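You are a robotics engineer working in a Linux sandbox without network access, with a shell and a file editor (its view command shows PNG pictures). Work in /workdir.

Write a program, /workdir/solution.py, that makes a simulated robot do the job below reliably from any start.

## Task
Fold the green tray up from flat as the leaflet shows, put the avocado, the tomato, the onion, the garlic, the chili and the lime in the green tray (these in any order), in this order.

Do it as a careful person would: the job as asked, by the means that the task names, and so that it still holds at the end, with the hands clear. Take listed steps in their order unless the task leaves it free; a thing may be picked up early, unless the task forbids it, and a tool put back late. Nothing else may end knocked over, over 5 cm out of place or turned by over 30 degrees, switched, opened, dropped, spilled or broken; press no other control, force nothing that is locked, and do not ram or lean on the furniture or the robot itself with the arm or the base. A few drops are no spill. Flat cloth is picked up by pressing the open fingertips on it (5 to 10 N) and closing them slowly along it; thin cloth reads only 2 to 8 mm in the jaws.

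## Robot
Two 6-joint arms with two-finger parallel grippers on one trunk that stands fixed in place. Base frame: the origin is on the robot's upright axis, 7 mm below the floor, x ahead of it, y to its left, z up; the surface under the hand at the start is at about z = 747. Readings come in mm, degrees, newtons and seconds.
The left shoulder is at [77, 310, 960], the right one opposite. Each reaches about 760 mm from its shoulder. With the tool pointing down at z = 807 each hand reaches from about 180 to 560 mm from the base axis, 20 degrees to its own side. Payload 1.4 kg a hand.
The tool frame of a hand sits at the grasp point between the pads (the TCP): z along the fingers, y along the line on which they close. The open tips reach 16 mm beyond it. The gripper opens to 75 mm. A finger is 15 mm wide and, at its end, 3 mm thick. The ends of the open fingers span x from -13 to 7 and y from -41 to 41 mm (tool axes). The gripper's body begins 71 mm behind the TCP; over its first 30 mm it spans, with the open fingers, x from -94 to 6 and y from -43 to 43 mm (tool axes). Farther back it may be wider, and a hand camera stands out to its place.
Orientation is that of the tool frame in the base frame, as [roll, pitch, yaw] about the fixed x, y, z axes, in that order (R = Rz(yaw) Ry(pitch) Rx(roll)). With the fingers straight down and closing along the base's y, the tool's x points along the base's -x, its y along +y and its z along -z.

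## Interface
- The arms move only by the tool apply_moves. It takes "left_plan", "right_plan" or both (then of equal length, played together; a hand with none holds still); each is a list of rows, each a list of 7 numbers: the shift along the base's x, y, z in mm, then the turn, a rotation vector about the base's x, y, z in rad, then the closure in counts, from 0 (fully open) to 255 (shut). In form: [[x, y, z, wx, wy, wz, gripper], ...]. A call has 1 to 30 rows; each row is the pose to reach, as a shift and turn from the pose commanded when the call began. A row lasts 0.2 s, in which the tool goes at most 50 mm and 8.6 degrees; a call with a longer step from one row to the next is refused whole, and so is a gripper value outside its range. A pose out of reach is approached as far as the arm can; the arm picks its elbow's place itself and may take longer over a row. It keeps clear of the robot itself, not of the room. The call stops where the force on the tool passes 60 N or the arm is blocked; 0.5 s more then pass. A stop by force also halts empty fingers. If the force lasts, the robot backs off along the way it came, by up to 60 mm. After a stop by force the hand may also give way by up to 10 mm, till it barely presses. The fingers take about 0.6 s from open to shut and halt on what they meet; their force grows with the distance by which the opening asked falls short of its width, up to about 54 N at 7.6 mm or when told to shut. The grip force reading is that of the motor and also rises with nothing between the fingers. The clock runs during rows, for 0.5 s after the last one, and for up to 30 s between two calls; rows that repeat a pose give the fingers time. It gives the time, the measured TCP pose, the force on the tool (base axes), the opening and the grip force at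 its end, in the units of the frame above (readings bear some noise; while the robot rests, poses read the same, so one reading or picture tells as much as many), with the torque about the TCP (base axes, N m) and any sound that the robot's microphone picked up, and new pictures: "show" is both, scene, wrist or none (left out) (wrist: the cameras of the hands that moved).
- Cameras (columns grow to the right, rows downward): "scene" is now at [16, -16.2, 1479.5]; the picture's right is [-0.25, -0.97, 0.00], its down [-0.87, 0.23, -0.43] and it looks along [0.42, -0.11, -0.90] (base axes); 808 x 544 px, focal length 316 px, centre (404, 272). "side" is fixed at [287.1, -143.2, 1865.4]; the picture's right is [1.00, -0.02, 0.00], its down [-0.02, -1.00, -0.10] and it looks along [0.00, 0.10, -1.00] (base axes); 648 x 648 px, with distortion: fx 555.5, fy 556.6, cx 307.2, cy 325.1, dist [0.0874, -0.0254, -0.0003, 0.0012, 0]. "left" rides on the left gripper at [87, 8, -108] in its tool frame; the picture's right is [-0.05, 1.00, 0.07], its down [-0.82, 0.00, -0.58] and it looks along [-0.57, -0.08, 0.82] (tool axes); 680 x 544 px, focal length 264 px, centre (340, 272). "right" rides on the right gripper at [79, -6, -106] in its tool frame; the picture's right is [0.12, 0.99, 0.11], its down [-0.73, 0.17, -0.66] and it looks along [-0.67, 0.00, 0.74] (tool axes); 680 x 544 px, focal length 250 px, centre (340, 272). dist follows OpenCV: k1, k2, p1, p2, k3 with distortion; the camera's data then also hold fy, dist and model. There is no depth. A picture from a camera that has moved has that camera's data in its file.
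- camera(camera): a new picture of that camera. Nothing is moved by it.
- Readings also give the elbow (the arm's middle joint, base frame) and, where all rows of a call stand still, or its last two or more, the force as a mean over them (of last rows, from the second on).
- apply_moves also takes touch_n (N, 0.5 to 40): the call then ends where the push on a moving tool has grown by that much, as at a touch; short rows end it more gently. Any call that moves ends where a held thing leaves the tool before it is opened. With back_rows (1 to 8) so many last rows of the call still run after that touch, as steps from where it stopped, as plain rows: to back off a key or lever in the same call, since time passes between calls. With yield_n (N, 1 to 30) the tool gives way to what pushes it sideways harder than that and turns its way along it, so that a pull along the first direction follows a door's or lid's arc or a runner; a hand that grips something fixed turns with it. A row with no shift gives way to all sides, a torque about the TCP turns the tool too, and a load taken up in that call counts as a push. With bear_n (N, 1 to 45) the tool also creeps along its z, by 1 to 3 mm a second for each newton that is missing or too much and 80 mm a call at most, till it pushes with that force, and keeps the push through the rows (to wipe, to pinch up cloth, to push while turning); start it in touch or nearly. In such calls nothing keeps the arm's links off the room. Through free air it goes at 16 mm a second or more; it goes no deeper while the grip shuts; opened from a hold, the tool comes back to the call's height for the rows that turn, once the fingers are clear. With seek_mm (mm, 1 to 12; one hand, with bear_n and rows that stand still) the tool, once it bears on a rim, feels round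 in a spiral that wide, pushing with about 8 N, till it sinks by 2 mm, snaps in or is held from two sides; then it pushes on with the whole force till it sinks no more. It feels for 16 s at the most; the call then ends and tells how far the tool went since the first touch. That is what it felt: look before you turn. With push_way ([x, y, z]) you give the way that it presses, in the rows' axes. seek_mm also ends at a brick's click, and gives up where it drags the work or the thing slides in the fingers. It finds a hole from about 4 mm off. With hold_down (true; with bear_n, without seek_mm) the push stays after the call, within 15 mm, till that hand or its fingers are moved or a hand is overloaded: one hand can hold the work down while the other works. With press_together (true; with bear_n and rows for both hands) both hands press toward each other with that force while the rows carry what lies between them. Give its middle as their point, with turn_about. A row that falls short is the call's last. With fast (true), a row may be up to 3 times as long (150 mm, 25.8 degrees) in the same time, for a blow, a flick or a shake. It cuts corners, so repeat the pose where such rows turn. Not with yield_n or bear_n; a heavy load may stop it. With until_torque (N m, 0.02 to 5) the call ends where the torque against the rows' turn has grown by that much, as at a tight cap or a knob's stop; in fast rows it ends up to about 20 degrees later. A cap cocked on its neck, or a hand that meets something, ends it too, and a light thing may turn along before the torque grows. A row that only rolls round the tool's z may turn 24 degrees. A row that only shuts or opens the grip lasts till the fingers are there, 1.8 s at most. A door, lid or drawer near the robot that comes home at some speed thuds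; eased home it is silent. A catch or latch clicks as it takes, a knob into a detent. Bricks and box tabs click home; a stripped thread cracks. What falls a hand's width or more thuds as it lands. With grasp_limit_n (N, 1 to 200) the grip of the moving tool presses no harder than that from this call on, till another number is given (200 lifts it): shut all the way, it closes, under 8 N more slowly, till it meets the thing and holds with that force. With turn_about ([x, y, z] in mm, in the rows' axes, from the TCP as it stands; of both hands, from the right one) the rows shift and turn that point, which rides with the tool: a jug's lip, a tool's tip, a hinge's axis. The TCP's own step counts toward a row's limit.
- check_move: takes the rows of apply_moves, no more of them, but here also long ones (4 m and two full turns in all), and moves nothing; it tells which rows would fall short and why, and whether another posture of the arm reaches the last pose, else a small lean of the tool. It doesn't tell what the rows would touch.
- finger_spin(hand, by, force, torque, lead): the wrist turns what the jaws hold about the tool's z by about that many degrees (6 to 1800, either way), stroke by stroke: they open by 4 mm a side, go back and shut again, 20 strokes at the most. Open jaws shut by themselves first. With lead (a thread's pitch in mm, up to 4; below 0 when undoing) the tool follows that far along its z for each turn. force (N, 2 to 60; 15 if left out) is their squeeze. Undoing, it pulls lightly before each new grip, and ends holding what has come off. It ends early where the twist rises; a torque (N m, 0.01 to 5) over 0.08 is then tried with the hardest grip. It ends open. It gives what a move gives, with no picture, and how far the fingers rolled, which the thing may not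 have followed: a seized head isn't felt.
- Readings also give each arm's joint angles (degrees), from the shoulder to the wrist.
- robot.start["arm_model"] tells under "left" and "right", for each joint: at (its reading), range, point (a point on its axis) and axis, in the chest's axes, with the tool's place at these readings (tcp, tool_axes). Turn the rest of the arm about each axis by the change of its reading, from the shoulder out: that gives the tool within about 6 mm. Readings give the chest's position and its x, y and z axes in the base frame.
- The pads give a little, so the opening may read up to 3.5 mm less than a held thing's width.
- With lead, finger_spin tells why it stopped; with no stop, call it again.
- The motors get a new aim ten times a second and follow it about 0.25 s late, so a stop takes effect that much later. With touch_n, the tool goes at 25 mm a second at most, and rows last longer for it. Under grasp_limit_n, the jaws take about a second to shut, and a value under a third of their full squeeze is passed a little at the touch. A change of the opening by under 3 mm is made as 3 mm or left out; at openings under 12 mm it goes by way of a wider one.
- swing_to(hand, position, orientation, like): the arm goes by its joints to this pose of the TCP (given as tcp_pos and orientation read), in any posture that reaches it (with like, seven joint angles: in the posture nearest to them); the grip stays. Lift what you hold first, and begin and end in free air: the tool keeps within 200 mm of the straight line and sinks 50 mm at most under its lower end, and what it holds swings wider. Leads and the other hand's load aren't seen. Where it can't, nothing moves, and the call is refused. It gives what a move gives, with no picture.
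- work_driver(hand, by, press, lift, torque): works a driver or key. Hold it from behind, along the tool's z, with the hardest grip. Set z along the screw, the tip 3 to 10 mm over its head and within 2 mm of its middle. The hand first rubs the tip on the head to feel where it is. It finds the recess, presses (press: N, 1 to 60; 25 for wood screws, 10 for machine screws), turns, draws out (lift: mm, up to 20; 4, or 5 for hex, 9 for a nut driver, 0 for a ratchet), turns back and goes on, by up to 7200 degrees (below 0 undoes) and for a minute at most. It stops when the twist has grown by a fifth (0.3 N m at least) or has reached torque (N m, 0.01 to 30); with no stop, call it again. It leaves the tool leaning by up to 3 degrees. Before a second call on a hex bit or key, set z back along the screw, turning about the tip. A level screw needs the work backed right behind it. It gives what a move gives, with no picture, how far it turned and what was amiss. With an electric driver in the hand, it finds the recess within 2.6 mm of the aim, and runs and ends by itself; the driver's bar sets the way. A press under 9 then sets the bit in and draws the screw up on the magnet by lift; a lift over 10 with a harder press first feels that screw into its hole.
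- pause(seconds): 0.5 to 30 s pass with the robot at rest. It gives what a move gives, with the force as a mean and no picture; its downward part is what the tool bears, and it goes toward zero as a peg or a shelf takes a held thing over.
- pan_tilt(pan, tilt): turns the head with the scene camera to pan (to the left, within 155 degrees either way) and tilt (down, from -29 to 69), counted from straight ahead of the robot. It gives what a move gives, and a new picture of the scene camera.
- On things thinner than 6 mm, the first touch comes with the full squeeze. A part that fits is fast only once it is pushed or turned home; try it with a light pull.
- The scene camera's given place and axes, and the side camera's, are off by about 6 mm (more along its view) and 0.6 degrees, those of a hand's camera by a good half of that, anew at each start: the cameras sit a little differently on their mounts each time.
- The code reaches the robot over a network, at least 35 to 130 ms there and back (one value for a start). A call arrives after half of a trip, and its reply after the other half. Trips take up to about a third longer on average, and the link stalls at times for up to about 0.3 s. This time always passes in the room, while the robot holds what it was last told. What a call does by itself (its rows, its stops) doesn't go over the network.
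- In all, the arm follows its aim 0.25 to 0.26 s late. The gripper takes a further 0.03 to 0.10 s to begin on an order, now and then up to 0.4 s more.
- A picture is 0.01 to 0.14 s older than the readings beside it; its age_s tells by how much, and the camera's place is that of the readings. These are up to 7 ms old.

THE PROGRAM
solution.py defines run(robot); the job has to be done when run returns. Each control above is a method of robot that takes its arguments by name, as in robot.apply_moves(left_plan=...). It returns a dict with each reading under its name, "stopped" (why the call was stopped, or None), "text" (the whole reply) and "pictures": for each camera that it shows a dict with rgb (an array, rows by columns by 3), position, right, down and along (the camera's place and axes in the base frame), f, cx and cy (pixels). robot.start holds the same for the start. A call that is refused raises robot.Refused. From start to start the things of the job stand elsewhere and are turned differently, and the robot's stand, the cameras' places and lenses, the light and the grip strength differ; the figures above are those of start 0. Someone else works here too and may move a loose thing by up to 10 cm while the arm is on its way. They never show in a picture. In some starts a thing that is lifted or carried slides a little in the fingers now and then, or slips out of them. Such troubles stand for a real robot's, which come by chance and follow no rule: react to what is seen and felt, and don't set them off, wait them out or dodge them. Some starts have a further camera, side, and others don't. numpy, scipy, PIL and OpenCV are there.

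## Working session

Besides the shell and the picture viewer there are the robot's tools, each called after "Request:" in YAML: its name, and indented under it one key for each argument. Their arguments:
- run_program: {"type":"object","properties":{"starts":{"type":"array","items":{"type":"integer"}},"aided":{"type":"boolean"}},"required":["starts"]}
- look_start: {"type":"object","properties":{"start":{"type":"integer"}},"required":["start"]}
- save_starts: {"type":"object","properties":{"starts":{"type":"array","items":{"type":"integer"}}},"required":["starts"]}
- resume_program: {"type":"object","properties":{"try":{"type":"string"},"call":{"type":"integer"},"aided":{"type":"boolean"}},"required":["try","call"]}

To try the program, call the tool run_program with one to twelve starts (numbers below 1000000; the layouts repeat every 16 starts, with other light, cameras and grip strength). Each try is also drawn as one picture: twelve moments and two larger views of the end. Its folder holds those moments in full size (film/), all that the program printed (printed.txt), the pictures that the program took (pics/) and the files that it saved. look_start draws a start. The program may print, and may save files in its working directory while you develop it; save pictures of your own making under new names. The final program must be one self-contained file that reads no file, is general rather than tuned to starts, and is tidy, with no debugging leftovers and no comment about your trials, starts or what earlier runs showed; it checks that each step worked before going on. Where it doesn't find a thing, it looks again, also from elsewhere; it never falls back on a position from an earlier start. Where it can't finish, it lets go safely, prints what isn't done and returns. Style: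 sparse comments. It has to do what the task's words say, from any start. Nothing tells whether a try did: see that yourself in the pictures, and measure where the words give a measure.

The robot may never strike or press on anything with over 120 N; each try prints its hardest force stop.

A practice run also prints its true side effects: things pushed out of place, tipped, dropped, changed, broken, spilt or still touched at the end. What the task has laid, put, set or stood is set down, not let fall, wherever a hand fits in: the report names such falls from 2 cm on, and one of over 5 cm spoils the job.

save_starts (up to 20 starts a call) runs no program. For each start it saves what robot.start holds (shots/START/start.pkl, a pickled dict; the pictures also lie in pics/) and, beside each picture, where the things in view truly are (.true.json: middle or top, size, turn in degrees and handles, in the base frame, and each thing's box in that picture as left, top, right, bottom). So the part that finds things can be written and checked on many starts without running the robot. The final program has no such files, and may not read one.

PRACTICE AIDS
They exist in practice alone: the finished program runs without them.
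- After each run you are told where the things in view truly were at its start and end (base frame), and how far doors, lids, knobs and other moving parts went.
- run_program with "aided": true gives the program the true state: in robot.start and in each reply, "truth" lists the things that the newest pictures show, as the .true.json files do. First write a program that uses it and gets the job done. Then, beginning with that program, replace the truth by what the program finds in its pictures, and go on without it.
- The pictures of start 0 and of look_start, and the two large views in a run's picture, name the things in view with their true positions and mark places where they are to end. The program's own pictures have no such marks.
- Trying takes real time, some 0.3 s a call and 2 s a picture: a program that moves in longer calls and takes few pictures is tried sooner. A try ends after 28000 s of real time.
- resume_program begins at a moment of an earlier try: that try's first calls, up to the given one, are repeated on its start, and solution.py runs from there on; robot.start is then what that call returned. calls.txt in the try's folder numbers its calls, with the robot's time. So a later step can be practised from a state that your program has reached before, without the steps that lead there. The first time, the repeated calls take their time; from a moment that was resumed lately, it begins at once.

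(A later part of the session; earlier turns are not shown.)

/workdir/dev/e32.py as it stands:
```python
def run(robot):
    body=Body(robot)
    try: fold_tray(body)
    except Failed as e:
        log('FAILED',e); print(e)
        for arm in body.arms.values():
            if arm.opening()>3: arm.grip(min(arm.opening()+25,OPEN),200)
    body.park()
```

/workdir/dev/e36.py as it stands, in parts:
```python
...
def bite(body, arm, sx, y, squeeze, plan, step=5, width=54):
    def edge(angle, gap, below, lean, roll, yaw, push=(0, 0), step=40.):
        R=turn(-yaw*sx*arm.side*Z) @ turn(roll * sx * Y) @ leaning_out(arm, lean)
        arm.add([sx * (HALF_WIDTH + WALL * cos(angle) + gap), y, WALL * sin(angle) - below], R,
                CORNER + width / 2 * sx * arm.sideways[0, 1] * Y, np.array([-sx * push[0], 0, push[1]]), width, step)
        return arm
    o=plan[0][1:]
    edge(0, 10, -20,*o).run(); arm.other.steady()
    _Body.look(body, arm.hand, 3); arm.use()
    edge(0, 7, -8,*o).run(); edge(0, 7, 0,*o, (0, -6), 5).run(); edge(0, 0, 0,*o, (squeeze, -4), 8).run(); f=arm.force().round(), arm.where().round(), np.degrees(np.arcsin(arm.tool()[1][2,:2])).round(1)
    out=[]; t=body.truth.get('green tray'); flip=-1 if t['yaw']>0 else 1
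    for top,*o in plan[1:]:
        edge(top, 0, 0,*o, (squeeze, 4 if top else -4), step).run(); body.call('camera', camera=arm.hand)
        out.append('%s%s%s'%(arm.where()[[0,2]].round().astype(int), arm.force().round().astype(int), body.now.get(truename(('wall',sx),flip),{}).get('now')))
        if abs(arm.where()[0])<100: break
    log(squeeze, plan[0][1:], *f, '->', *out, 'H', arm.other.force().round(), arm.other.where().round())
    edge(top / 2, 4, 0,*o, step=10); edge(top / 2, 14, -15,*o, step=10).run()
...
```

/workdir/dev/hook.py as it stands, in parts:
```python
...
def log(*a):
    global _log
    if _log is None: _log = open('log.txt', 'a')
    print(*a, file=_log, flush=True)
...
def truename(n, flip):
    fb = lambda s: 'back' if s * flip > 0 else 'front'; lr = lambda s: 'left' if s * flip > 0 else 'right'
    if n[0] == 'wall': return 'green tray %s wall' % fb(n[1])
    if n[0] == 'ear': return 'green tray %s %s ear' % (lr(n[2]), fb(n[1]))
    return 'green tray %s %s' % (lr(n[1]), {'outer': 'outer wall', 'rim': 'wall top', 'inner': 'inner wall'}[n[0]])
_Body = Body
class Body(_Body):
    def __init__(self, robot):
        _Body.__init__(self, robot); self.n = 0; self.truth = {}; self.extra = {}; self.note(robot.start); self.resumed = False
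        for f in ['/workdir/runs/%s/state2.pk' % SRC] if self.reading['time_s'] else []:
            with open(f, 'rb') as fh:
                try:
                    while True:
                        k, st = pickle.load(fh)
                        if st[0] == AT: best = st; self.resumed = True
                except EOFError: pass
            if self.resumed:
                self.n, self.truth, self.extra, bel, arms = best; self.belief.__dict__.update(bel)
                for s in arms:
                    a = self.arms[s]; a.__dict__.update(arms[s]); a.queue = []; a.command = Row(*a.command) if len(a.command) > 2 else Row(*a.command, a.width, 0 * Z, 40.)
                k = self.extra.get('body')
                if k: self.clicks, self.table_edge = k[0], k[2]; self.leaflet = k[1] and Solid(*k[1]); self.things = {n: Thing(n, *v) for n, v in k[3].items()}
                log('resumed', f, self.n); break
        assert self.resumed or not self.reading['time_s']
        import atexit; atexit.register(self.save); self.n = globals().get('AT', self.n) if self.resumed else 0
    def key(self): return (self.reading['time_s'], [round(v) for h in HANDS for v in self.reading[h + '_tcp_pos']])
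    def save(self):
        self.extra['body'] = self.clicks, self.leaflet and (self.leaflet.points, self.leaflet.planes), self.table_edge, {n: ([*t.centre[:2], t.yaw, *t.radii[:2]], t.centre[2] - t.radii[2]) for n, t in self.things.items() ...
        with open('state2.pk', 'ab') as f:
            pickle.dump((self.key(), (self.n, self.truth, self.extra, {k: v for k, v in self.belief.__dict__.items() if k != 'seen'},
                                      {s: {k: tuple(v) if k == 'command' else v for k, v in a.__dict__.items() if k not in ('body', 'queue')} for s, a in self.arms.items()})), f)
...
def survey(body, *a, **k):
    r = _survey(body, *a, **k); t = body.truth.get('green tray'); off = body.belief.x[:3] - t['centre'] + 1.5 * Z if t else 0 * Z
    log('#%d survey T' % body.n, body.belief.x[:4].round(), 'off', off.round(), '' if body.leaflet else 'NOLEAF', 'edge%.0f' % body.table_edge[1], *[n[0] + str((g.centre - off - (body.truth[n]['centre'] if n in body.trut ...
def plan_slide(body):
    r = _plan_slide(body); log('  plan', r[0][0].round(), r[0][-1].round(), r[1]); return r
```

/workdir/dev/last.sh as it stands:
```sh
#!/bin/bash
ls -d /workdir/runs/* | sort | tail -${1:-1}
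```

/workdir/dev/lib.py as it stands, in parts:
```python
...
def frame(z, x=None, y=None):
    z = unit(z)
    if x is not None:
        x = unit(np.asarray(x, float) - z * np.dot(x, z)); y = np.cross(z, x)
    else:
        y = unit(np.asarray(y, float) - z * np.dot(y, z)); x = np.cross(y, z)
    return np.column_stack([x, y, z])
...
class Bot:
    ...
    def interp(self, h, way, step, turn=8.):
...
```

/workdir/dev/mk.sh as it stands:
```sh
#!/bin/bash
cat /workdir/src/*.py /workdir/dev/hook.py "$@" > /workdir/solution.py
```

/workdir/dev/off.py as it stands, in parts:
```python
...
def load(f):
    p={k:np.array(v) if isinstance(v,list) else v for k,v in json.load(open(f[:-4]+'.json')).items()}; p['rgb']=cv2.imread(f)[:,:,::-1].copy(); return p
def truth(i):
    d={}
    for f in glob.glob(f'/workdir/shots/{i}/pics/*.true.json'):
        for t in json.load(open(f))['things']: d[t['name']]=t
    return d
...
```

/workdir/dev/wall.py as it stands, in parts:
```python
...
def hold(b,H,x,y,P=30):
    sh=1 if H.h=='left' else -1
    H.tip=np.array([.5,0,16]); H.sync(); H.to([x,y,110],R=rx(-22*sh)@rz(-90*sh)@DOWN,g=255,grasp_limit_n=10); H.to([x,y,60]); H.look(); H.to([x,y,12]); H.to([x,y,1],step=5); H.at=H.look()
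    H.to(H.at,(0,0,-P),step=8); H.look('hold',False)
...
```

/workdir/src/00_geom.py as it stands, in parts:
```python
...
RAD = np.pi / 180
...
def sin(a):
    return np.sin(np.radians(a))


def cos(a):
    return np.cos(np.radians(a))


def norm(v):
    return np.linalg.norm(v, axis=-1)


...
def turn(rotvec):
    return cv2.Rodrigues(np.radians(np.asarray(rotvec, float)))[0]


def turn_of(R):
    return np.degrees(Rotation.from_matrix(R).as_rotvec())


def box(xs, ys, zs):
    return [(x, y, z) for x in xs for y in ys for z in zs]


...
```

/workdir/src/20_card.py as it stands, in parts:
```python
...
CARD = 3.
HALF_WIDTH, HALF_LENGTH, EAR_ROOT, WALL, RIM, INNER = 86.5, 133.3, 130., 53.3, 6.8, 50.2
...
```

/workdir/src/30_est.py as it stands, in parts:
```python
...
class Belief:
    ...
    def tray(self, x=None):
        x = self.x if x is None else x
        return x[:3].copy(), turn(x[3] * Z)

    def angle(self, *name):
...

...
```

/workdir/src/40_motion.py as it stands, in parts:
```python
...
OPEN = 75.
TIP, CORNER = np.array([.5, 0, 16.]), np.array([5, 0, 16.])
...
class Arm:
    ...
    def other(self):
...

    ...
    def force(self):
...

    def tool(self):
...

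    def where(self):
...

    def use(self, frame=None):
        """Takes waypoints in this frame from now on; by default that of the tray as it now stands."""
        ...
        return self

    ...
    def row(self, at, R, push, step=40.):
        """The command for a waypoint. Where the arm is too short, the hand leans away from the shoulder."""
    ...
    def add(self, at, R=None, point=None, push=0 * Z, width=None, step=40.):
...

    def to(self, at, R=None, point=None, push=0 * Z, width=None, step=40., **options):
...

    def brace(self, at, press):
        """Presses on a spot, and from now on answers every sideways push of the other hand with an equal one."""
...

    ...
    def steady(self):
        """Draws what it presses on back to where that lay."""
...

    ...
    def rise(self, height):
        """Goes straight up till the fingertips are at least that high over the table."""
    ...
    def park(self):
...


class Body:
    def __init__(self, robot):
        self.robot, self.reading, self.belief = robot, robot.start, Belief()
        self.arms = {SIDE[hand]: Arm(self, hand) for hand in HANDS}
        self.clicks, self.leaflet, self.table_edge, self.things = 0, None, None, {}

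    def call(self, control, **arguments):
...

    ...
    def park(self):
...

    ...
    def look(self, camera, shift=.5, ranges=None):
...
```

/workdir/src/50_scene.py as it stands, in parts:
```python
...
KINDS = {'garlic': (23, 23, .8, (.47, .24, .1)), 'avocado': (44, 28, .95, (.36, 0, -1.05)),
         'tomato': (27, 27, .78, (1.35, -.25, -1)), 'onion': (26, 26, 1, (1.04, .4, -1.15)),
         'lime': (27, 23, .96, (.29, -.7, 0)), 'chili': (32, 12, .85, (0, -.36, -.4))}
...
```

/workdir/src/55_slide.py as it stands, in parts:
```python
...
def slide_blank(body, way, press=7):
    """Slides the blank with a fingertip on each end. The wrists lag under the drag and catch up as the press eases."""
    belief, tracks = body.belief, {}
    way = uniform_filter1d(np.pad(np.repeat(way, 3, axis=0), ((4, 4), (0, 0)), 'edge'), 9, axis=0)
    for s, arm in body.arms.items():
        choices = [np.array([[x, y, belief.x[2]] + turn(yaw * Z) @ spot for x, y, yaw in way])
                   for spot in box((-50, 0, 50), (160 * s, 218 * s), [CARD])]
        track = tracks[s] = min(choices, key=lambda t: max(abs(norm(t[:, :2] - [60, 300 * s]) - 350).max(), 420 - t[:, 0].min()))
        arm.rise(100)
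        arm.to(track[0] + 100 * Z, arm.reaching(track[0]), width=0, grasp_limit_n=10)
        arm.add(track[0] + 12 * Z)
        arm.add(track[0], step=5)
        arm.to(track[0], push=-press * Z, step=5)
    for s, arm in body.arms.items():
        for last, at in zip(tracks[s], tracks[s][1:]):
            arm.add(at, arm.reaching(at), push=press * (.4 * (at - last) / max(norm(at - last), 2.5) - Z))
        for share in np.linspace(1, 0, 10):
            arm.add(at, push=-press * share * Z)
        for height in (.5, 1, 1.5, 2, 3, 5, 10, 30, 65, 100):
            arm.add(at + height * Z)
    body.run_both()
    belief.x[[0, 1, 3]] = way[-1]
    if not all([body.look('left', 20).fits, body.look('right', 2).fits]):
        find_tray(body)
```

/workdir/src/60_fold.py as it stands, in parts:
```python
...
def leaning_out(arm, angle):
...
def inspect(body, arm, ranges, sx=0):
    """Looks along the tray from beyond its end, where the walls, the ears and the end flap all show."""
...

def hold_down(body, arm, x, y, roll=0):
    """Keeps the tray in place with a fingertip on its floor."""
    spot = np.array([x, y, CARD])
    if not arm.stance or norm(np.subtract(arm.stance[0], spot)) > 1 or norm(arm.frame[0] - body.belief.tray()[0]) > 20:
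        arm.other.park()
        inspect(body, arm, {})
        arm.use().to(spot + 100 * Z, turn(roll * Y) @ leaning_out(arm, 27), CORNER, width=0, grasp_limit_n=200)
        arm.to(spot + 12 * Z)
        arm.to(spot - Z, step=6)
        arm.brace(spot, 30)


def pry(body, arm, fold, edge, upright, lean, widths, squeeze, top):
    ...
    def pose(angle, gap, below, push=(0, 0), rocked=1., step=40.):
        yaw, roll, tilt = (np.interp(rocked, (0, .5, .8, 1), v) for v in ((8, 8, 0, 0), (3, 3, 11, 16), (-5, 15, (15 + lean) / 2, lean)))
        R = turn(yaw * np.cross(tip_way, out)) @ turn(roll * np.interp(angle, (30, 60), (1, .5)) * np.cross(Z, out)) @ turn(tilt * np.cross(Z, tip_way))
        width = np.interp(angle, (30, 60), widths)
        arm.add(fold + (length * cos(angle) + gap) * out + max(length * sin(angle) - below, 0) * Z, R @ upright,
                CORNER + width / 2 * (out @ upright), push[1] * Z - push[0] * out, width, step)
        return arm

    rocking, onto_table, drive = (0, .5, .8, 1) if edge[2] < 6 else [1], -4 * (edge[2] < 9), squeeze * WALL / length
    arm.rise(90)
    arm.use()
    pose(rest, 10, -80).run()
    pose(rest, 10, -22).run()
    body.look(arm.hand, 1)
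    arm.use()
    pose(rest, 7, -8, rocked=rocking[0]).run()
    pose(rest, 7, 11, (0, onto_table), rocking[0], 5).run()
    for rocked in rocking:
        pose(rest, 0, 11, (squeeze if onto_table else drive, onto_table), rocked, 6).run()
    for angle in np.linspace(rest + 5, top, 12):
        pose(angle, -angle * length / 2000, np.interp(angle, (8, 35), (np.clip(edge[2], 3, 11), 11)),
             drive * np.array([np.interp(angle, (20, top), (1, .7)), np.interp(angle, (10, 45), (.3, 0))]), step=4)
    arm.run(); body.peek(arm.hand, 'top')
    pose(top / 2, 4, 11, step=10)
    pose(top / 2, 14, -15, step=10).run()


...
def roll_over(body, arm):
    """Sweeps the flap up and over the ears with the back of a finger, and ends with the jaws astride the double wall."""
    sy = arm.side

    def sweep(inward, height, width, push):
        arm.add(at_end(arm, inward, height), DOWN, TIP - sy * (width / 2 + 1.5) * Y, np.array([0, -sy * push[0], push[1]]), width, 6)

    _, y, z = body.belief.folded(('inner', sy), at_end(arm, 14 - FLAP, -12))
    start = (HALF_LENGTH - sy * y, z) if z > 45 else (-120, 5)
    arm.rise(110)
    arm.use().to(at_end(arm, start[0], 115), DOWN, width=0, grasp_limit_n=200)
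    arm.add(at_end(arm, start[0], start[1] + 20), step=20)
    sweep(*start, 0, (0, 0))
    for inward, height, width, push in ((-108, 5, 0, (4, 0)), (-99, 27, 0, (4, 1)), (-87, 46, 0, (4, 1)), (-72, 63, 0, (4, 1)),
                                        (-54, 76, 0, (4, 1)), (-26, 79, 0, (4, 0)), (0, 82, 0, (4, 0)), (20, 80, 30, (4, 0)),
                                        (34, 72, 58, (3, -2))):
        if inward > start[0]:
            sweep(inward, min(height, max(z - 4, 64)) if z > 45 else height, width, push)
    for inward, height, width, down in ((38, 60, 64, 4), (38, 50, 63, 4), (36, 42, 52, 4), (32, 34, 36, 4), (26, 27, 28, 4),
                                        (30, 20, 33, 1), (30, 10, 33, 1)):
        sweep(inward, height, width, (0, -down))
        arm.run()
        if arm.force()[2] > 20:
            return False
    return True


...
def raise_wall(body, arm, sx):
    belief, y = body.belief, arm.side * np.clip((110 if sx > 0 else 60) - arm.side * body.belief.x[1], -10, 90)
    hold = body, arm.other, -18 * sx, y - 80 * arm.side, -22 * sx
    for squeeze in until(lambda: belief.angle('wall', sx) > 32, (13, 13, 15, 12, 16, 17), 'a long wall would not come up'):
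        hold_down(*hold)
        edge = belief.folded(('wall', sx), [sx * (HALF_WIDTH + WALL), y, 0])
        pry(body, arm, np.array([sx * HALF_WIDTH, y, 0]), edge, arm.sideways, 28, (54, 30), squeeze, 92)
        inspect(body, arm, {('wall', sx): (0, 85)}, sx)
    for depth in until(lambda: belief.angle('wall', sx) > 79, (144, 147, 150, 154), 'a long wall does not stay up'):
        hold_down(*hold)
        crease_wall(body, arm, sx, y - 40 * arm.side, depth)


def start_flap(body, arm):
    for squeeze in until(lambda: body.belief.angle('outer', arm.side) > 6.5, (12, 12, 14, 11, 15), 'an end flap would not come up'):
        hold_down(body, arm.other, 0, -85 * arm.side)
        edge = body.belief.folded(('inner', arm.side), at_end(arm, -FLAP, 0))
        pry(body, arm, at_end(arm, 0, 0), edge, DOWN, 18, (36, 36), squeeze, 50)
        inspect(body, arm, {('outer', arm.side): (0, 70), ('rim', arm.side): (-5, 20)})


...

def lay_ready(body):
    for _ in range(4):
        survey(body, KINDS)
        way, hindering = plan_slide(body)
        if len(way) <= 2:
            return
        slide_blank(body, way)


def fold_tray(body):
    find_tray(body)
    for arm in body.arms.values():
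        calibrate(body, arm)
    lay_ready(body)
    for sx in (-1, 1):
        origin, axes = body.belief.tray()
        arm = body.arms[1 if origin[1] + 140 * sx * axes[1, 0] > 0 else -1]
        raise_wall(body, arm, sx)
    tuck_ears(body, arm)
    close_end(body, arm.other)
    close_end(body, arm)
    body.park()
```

```bash
cd /workdir && cat > dev/e38.py <<'E'
SRC,AT='075_start5',72
def bite(body, arm, sx, y, squeeze, plan, step=6, width=54):
    def edge(angle, gap, below, lean, roll, yaw, push=(0, 0), step=40.):
        R=turn(-yaw*sx*arm.side*Z) @ turn(roll * sx * Y) @ leaning_out(arm, lean)
        arm.add([sx * (HALF_WIDTH + WALL * cos(angle) + gap), y, WALL * sin(angle) - below], R,
                CORNER + width / 2 * sx * arm.sideways[0, 1] * Y, np.array([-sx * push[0], 0, push[1]]), width, step)
        return arm
    o=plan[0][1:]
    edge(0, 10, -20,28,16,0).run(); arm.other.steady()
    _Body.look(body, arm.hand, 3); arm.use()
    edge(0, 7, -8,*o).run(); edge(0, 7, 0,*o, (0, -4), 5).run(); edge(0, 0, 0,*o, (squeeze, -4), 8).run(); f=arm.force().round(), arm.where().round(), np.degrees(np.arcsin(arm.tool()[1][2,:2])).round(1)
    out=[]; t=body.truth.get('green tray'); flip=-1 if t['yaw']>0 else 1
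    for top,*o in plan[1:]:
        edge(top, 0, 0,*o, (squeeze, 4 if top else -4), step).run(); body.call('camera', camera=arm.hand)
        out.append('%s%s%s %s'%(arm.where()[[0,2]].round().astype(int), arm.force().round().astype(int), body.now.get(truename(('wall',sx),flip),{}).get('now'), body.truth['green tray']['centre'][0]))
        if abs(arm.where()[0])<100: break
    log(squeeze, plan[0][1:], *f, '->', *out, 'H', arm.other.force().round(), arm.other.where().round())
    edge(top / 2, 4, 0,*o, step=10); edge(top / 2, 14, -15,*o, step=10).run()
def run(robot):
    body=Body(robot); h=body.arms[-1]; arm=h.other; y=13; B=body.belief; log(body.table_edge)
    arm.rise(85); arm.use().to([-150,y,80],leaning_out(arm,28),width=54)
    bite(body,arm,-1,y,13,[(0,-5,3,8),(0,15,3,8),(0,21,11,0),(0,28,16,0)]+[(a,28,16,0) for a in (3,6,10,15,20,30)])
    body.park(); out=[]
    for sx,ty,hyaw,hlean,lean0,off in itertools.product((-1,1),(0,90),(0,20,40),(27,35),(-5,3),(0,30)):
        lift=body.arms[1]; hold=lift.other; fr=np.array([392,ty,B.x[2]]),np.eye(3); y=np.clip((110 if sx>0 else 50)-ty,-90,90)
        lift.use(fr); hold.use(fr); hold.point=CORNER; hold.width=0; RH=turn(-sx*22*Y)@turn(-hlean*hold.side*X)@turn(-hyaw*sx*hold.side*Z)@hold.sideways; spot=np.array([-sx*18,y+hold.side*off,3.])
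        try:
            H=[hold.row(spot+130*Z,RH,0*Z),hold.row(spot,RH,-30*Z)]; L=[lift.command]*2; lift.width=54; lift.point=CORNER+lift.width/2*sx*lift.sideways[0,1]*Y
            for gap,up,sq,(lean,roll,yaw) in [(10,70,0,(28,16,0)),(7,8,0,(28,16,0)),(7,8,0,(lean0,3,8)),(0,0,15,(lean0,3,8)),(0,0,15,(15,3,8)),(0,0,15,(28,16,0))]:
                L.append(lift.row(np.array([sx*(HALF_WIDTH+WALL+gap),y,up]),turn(-yaw*sx*Z)@turn(roll*sx*Y)@leaning_out(lift,lean),-sx*sq*X)); H.append(hold.row(spot,RH,sx*max(sq-3,0)*X-30*Z))
            o={arm.hand+'_plan':[[*(r.p-arm.command.p),*(turn_of(r.R@arm.command.R.T)*RAD),255*(1-r.width/OPEN)] for r in rows] for arm,rows in ((lift,L),(hold,H))}
            t=robot.check_move(**o)['text']
        except Failed: t='FAIL'
        out.append(((sx,ty,hyaw,hlean,lean0,off),t))
    pickle.dump(out,open('scan.pk','wb'))
E
dev/mk.sh dev/e38.py
```

```text
(no output)
```

Request:
resume_program:
  try: "075_start5"
  call: 72
  aided: true

```text
start 5: the program ran to its end; ended at 153 s after 112 calls; force stops 0; side effects: none; picture: runs/076_start5/film.png
truly, at the start (base frame, mm): green tray middle [444.0, 46.0, 738.0], turned 75.0 degrees; avocado middle [274.0, 443.0, 765.0], turned 54.0 degrees; green tray inside top [440.0, 47.0, 740.0], turned 75.0 degrees; tomato middle [691.0, -188.0, 757.0], turned -44.0 degrees; onion middle [778.0, -310.0, 765.0], turned 145.0 degrees; garlic middle [543.0, -276.0, 759.0], turned -124.0 degrees; chili middle [344.0, 343.0, 748.0], turned -121.0 degrees; lime middle [560.0, 506.0, 758.0], turned 15.0 degrees; green tray right back ear middle [379.0, 237.0, 738.0], turned to 0.0 degrees (shut 90.0, open 0.0); green tray back wall middle [334.0, 74.0, 738.0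], turned to 0.0 degrees (shut 90.0, open 0.0); green tray right outer wall middle [484.0, 200.0, 738.0], turned to 0.0 degrees (shut 90.0, open 0.0); green tray right wall top middle [492.0, 229.0, 738.0], turned to 0.0 degrees (shut 90.0, open 0.0); green tray right inner wall middle [499.0, 258.0, 738.0], turned to 0.0 degrees (shut 90.0, open 0.0); green tray right front ear middle [595.0, 181.0, 738.0], turned to 0.0 degrees (shut 90.0, open 0.0); green tray left inner wall middle [389.0, -167.0, 738.0], turned to 0.0 degrees (shut 90.0, open 0.0); green tray front wall middle [553.0, 17.0, 738.0], turned to 0.0 degrees (shut 90.0, open 0.0)
truly, at the end (base frame, mm): green tray middle [400.0, 51.0, 738.0], turned 87.0 degrees; avocado middle [274.0, 443.0, 765.0], turned 54.0 degrees; green tray inside top [396.0, 51.0, 740.0], turned 87.0 degrees; tomato middle [691.0, -188.0, 757.0], turned -44.0 degrees; onion middle [778.0, -310.0, 765.0], turned 145.0 degrees; garlic middle [543.0, -276.0, 759.0], turned -124.0 degrees; chili middle [344.0, 343.0, 748.0], turned -121.0 degrees; lime middle [560.0, 506.0, 758.0], turned 15.0 degrees; green tray right inner wall middle [411.0, 270.0, 739.0], turned to -0.0 degrees (shut 90.0, open 0.0); green tray right back ear middle [297.0, 226.0, 739.0], turned to 0.1 degrees (shut 90.0, open 0.0); green tray right wall top middle [410.0, 241.0, 739.0], turned to 0.0 degrees (shut 90.0, open 0.0); green tray right outer wall middle [408.0, 211.0, 739.0], turned to 0.2 degrees (shut 90.0, open 0.0); green tray left inner wall middle [388.0, -168.0, 739.0], turned to 0.0 degrees (shut 90.0, open 0.0); green tray right front ear middle [520.0, 214.0, 739.0], turned to 0.1 degrees (shut 90.0, open 0.0); green tray left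 wall top middle [390.0, -138.0, 739.0], turned to -0.0 degrees (shut 90.0, open 0.0); green tray left back ear middle [279.0, -112.0, 739.0], turned to 0.0 degrees (shut 90.0, open 0.0)
truly, parts that move: green tray right back ear turns from 90 (shut) to 0 (open) degrees: 0 at the start, 0 to 0.1 on the way, 0.1 at the end; green tray back wall turns from 90 (shut) to 0 (open) degrees: 0 at the start, 0 to 0.1 on the way, 0 at the end; green tray right outer wall turns from 90 (shut) to 0 (open) degrees: 0 at the start, 0 to 0.2 on the way, 0.2 at the end; green tray right wall top turns from 90 (shut) to 0 (open) degrees: 0 at the start, 0 to 0.1 on the way, 0 at the end; green tray right inner wall turns from 90 (shut) to 0 (open) degrees: 0 at the start, 0 to 0 on the way, -0 at the end; green tray right front ear turns from 90 (shut) to 0 (open) degrees: 0 at the start, 0 to 0.1 on the way, 0.1 at the end; green tray left inner wall turns from 90 (shut) to 0 (open) degrees: 0 at the start, 0 to 0 on the way, 0 at the end; green tray front wall turns from 90 (shut) to 0 (open) degrees: 0 at the start, 0 to 0.1 on the way, 0.1 at the end
```

```bash
cd /workdir && cat $(dev/last.sh)/log.txt | sed 's/  */ /g; s/\[ /[/g; s/\. / /g' | cut -c1-620; python3 - <<'E'
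import pickle,glob,re
o=pickle.load(open(sorted(glob.glob('/workdir/runs/*'))[-1]+'/scan.pk','rb'))
for i in range(0,len(o),4):
    print(o[i][0][:4],[ ' '.join('%s%s:%s/%s'%(m[0],m[1][-9:-4],m[2],m[3]) for m in re.findall(r'\(row (\d+): ([^;]*); short by (\d+).\d mm and (\d+)',t)) or t[:8] for k,t in o[i:i+4]])
E
```

```text
resumed /workdir/runs/075_start5/state2.pk 72
(array([1 , 0.2, 0 ]), np.float64(243.36772215941608))
13 (-5, 3, 8) [-14 5 -1.] [-140 20 -0.] [6.3 3.4] -> [-122 3][-1 -2 -1]0.1 393.0 [-86 15][0 -1 0]0.1 362.0 H [4 1 24.] [-33 -79 9.]
(-1, 0, 0, 27) ['5other:9/15 6other:43/12', 'every ro', '5other:5/7 6other:49/14', 'every ro']
(-1, 0, 0, 35) ['every ro', 'every ro', 'every ro', 'every ro']
(-1, 0, 20, 27) ['5other:9/15 6other:47/12', '6other:26/6 6other:16/4', '5other:6/8 6other:30/8', '6other:42/10 6other:29/8']
(-1, 0, 20, 35) ['6other:12/3 6other:16/4', 'every ro', '6other:28/7 6other:11/3', 'every ro']
(-1, 0, 40, 27) ['5other:8/13 6other:46/12', '5other:5/9 6other:19/5', '5other:4/5 6other:35/9', '6other:69/16 6other:10/2']
(-1, 0, 40, 35) ['6other:56/13', 'every ro', '6other:57/14 6other:27/6', 'every ro']
(-1, 90, 0, 27) ['5other:9/15 6other:43/12', 'every ro', '5other:5/7 6other:49/14', 'every ro']
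(-1, 90, 0, 35) ['every ro', 'every ro', 'every ro', 'every ro']
(-1, 90, 20, 27) ['5other:9/15 6other:47/12', '6other:26/6 6other:16/4', '5other:6/8 6other:30/8', '6other:42/10 6other:29/8']
(-1, 90, 20, 35) ['6other:12/3 6other:16/4', 'every ro', '6other:28/7 6other:11/3', 'every ro']
(-1, 90, 40, 27) ['5other:8/13 6other:46/12', '5other:5/9 6other:19/5', '5other:4/5 6other:35/9', '6other:69/16 6other:10/2']
(-1, 90, 40, 35) ['6other:56/13', 'every ro', '6other:57/14 6other:27/6', 'every ro']
(1, 0, 0, 27) ['every ro', 'every ro', 'every ro', 'every ro']
(1, 0, 0, 35) ['every ro', 'every ro', 'every ro', 'every ro']
(1, 0, 20, 27) ['every ro', 'every ro', 'every ro', 'every ro']
(1, 0, 20, 35) ['every ro', 'every ro', 'every ro', 'every ro']
(1, 0, 40, 27) ['every ro', 'every ro', 'every ro', 'every ro']
(1, 0, 40, 35) ['every ro', 'every ro', 'every ro', 'every ro']
(1, 90, 0, 27) ['every ro', 'every ro', 'every ro', 'every ro']
(1, 90, 0, 35) ['every ro', 'every ro', 'every ro', 'every ro']
(1, 90, 20, 27) ['every ro', 'every ro', 'every ro', 'every ro']
(1, 90, 20, 35) ['every ro', 'every ro', 'every ro', 'every ro']
(1, 90, 40, 27) ['every ro', 'every ro', 'every ro', 'every ro']
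(1, 90, 40, 35) ['every ro', 'every ro', 'every ro', 'every ro']
```

```bash
cd /workdir && python3 - <<'E'
s=open('src/60_fold.py').read()
def rep(a,b):
    global s
    assert a in s,a
    s=s.replace(a,b)
rep("turn(roll * Y) @ leaning_out(arm, 27)","turn(roll * Y) @ leaning_out(arm, 35 if roll else 27)")
rep("arm.side * np.clip((110 if sx > 0 else 60) - arm.side * body.belief.x[1], -10, 90)","arm.side * np.clip((110 if sx > 0 else 50) - arm.side * body.belief.x[1], -55, 90)")
rep("y - 80 * arm.side, -22 * sx","y - 12 * arm.side, -22 * sx")
rep("y - 40 * arm.side, depth","y, depth")
open('src/60_fold.py','w').write(s)
s=open('dev/e38.py').read()
s=s[:s.index("    body.park(); out=[]")]
s=s.replace("(0, -4), 5","(0, -6), 5").replace("(squeeze, -4), 8","(squeeze, -9), 8").replace("4 if top else -4","4 if top else -8")
s=s.replace("    arm.rise(85); arm.use().to([-150","    hold_down(body,h,18,y-12,22)\n    arm.rise(85); arm.use().to([-150")
open('dev/e38.py','w').write(s)
E
dev/mk.sh dev/e38.py
```

```text
(no output)
```

Request:
resume_program:
  try: "075_start5"
  call: 72
  aided: true

```text
start 5: the program ran to its end; ended at 154 s after 33 calls; force stops 0; side effects: kit tray is still touched; picture: runs/077_start5/film.png
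truly, at the start (base frame, mm): green tray middle [444.0, 46.0, 738.0], turned 75.0 degrees; avocado middle [274.0, 443.0, 765.0], turned 54.0 degrees; green tray inside top [440.0, 47.0, 740.0], turned 75.0 degrees; tomato middle [691.0, -188.0, 757.0], turned -44.0 degrees; onion middle [778.0, -310.0, 765.0], turned 145.0 degrees; garlic middle [543.0, -276.0, 759.0], turned -124.0 degrees; chili middle [344.0, 343.0, 748.0], turned -121.0 degrees; lime middle [560.0, 506.0, 758.0], turned 15.0 degrees; green tray right back ear middle [379.0, 237.0, 738.0], turned to 0.0 degrees (shut 90.0, open 0.0); green tray back wall middle [334.0, 74.0, 738.0], turned to 0.0 degrees (shut 90.0, open 0.0); green tray right outer wall middle [484.0, 200.0, 738.0], turned to 0.0 degrees (shut 90.0, open 0.0); green tray right wall top middle [492.0, 229.0, 738.0], turned to 0.0 degrees (shut 90.0, open 0.0); green tray right inner wall middle [499.0, 258.0, 738.0], turned to 0.0 degrees (shut 90.0, open 0.0); green tray right front ear middle [595.0, 181.0, 738.0], turned to 0.0 degrees (shut 90.0, open 0.0); green tray left inner wall middle [389.0, -167.0, 738.0], turned to 0.0 degrees (shut 90.0, open 0.0); green tray front wall middle [553.0, 17.0, 738.0], turned to 0.0 degrees (shut 90.0, open 0.0)
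truly, at the end (base frame, mm): green tray middle [399.0, 50.0, 738.0], turned 91.0 degrees; avocado middle [274.0, 443.0, 765.0], turned 54.0 degrees; green tray inside top [395.0, 50.0, 740.0], turned 91.0 degrees; tomato middle [691.0, -188.0, 757.0], turned -44.0 degrees; onion middle [778.0, -310.0, 765.0], turned 145.0 degrees; garlic middle [543.0, -276.0, 759.0], turned -124.0 degrees; chili middle [344.0, 343.0, 748.0], turned -121.0 degrees; lime middle [560.0, 506.0, 758.0], turned 15.0 degrees; green tray back wall middle [287.0, 48.0, 746.0], turned to 16.9 degrees (shut 90.0, open 0.0); green tray front wall middle [512.0, 52.0, 739.0], turned to 0.0 degrees (shut 90.0, open 0.0); green tray left outer wall middle [402.0, -110.0, 739.0], turned to 0.0 degrees (shut 90.0, open 0.0); green tray right back ear middle [285.0, 217.0, 746.0], turned to 0.0 degrees (shut 90.0, open 0.0); green tray right outer wall middle [396.0, 210.0, 738.0], turned to 0.0 degrees (shut 90.0, open 0.0); green tray left front ear middle [514.0, -117.0, 739.0], turned to 0.0 degrees (shut 90.0, open 0.0); green tray left wall top middle [402.0, -140.0, 739.0], turned to -0.0 degrees (shut 90.0, open 0.0); green tray left back ear middle [291.0, -121.0, 746.0], turned to 0.0 degrees (shut 90.0, open 0.0)
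truly, parts that move: green tray right back ear turns from 90 (shut) to 0 (open) degrees: 0 at the start, 0 to 0 on the way, 0 at the end; green tray back wall turns from 90 (shut) to 0 (open) degrees: 0 at the start, 0 to 39.9 on the way, 16.9 at the end; green tray right outer wall turns from 90 (shut) to 0 (open) degrees: 0 at the start, 0 to 0 on the way, 0 at the end; green tray right wall top turns from 90 (shut) to 0 (open) degrees: 0 at the start, 0 to 0.1 on the way, 0.1 at the end; green tray right inner wall turns from 90 (shut) to 0 (open) degrees: 0 at the start, 0 to 0 on the way, -0 at the end; green tray right front ear turns from 90 (shut) to 0 (open) degrees: 0 at the start, 0 to 0 on the way, 0 at the end; green tray left inner wall turns from 90 (shut) to 0 (open) degrees: 0 at the start, 0 to 0 on the way, 0 at the end; green tray front wall turns from 90 (shut) to 0 (open) degrees: 0 at the start, 0 to 0 on the way, 0 at the end
```

```bash
cd /workdir && cat $(dev/last.sh)/log.txt | sed 's/  */ /g; s/\[ /[/g; s/\. / /g' | cut -c1-620; ls $(dev/last.sh)/pics | grep png | tail -12 | tr '\n' ' '
```

```text
resumed /workdir/runs/075_start5/state2.pk 72
(array([1 , 0.2, 0 ]), np.float64(243.36772215941608))
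#76 hold_down r 416/3 T[393 46 746 1] tip[0 -166 111] w0 F[2 2 0]
13 (-5, 3, 8) [-12 -2 11.] [-139 13 0.] [5.4 3.2] -> [-139 -1][-11 -3 3]3.7 399.0 [-137 -1][-9 -1 2]4.7 399.0 [-137 0][-9 -4 0]5.0 399.0 [-138 1][-12 2 -5]8.7 399.0 [-136 5][-10 2 -5]12.7 399.0 [-135 9][-10 2 -4]16.1 399.0 [-135 13][-10 1 -7]22.0 399.0 [-132 18][-10 2 -6]28.0 399.0 [-126 28][-10 3 -2]39.9 399.0 H [9 -4 33.] [19 1 5.]
096_right.png 104_left.png 110_left.png 113_left.png 115_left.png 117_left.png 119_left.png 121_left.png 123_left.png 125_left.png 127_left.png 
```

```bash
cd /workdir && python3 - <<'E'
s=open('src/60_fold.py').read()
def rep(a,b):
    global s
    assert a in s,a
    s=s.replace(a,b)
rep("(3, 3, 11, 16)","(3, 3, 12, 19)")
rep("max(length * sin(angle) - below, 0) * Z","np.clip(length * sin(angle) - below, 0, 43) * Z")
rep("-4 * (edge[2] < 9)","-8 * (edge[2] < 9)")
rep("(0, onto_table), rocking[0], 5)","(0, .7 * onto_table), rocking[0], 5)")
rep("np.interp(angle, (20, top), (1, .7))","np.interp(angle, (5, 12, 25, top), (1, 1.15, 1.15, .65))")
rep("DOWN, 18, (36, 36), squeeze, 50)","DOWN, 18, (36, 26), squeeze, 62)")
rep("('rim', arm.side): (-5, 20)}","('rim', arm.side): (-5, 55), ('inner', arm.side): (-3, 8)}")
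rep('''(-87, 46, 0, (4, 1)), (-72, 63, 0, (4, 1)),
                                        (-54, 76, 0, (4, 1)), (-26, 79, 0, (4, 0)), (0, 82, 0, (4, 0))''','''(-86, 42, 0, (4, 1)), (-66, 50, 0, (4, 1)),
                                        (-45, 58, 0, (4, 1)), (-22, 69, 0, (4, 0)), (0, 78, 0, (4, 0))''')
rep("min(height, max(z - 4, 64)) if z > 45 else height","min(height, max(z - 4, 64)) if start[0] > -40 else height")
rep("start = (HALF_LENGTH - sy * y, z) if z > 45 else (-120, 5)","start = (HALF_LENGTH - sy * y - 8, min(z, 60)) if body.belief.angle('outer', sy) > 35 else (-120, 5)")
a=s.index("def hold_down"); b=s.index("def pry")
s=s[:a]+'''def strayed(belief, frame):
    """Whether the tray has slid well away from where it stood."""
    origin, axes = belief.tray()
    return norm(origin - frame[0]) > 18 or norm(turn_of(axes.T @ frame[1])) > 7


def hold_down(body, arm, x, y, roll=0):
    """Keeps the tray in place with a fingertip on its floor."""
    spot = np.array([x, y, CARD])
    if strayed(body.belief, body.workplace):
        lay_ready(body)
    if not arm.stance or norm(arm.stance[0] - spot) > 1 or strayed(body.belief, arm.frame):
        arm.other.park()
        inspect(body, arm, {})
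        arm.use().to(spot + 100 * Z, turn(roll * Y) @ leaning_out(arm, 35 if roll else 27), CORNER)
        arm.to(spot + 12 * Z)
        arm.to(spot - Z, step=6)
        arm.brace(spot, 30)


'''+s[b:]
a=s.index("def lay_ready"); b=s.index("def fold_tray")
s=s[:a]+s[b:]
open('src/60_fold.py','w').write(s)
s=open('src/55_slide.py').read()
rep('''        choices = [np.array([[x, y, belief.x[2]] + turn(yaw * Z) @ spot for x, y, yaw in way])
                   for spot in box((-50, 0, 50), (160 * s, 218 * s), [CARD])]
''','''        spots = box((-50, 0, 50), (160 * s, 218 * s), [CARD]) if belief.x[belief.FOLD].max() < 15 else [(-15, 95 * s, CARD)]
        choices = [np.array([[x, y, belief.x[2]] + turn(yaw * Z) @ spot for x, y, yaw in way]) for spot in spots]
''')
s+='''
def lay_ready(body):
    for _ in range(4):
        survey(body, KINDS)
        way, hindering = plan_slide(body)
        if len(way) <= 2:
            break
        slide_blank(body, way)
    body.workplace = body.belief.tray()

'''
open('src/55_slide.py','w').write(s)
s=open('src/40_motion.py').read()
rep("self.clicks, self.leaflet, self.table_edge, self.things = 0, None, None, {}","self.clicks, self.things = 0, {}\n        self.leaflet = self.table_edge = self.workplace = None")
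open('src/40_motion.py','w').write(s)
s=open('dev/hook.py').read()
rep("                log('resumed'","                self.workplace = self.extra.get('workplace') or self.belief.tray()\n                log('resumed'")
rep("    def save(self):\n","    def save(self):\n        self.extra['workplace'] = self.workplace\n")
open('dev/hook.py','w').write(s)
E
dev/mk.sh dev/e32.py; timeout 500 python3 dev/dry.py 7 2>&1 | tail -5
```

```text
the tabs of the left end did not click home
dry ok
```

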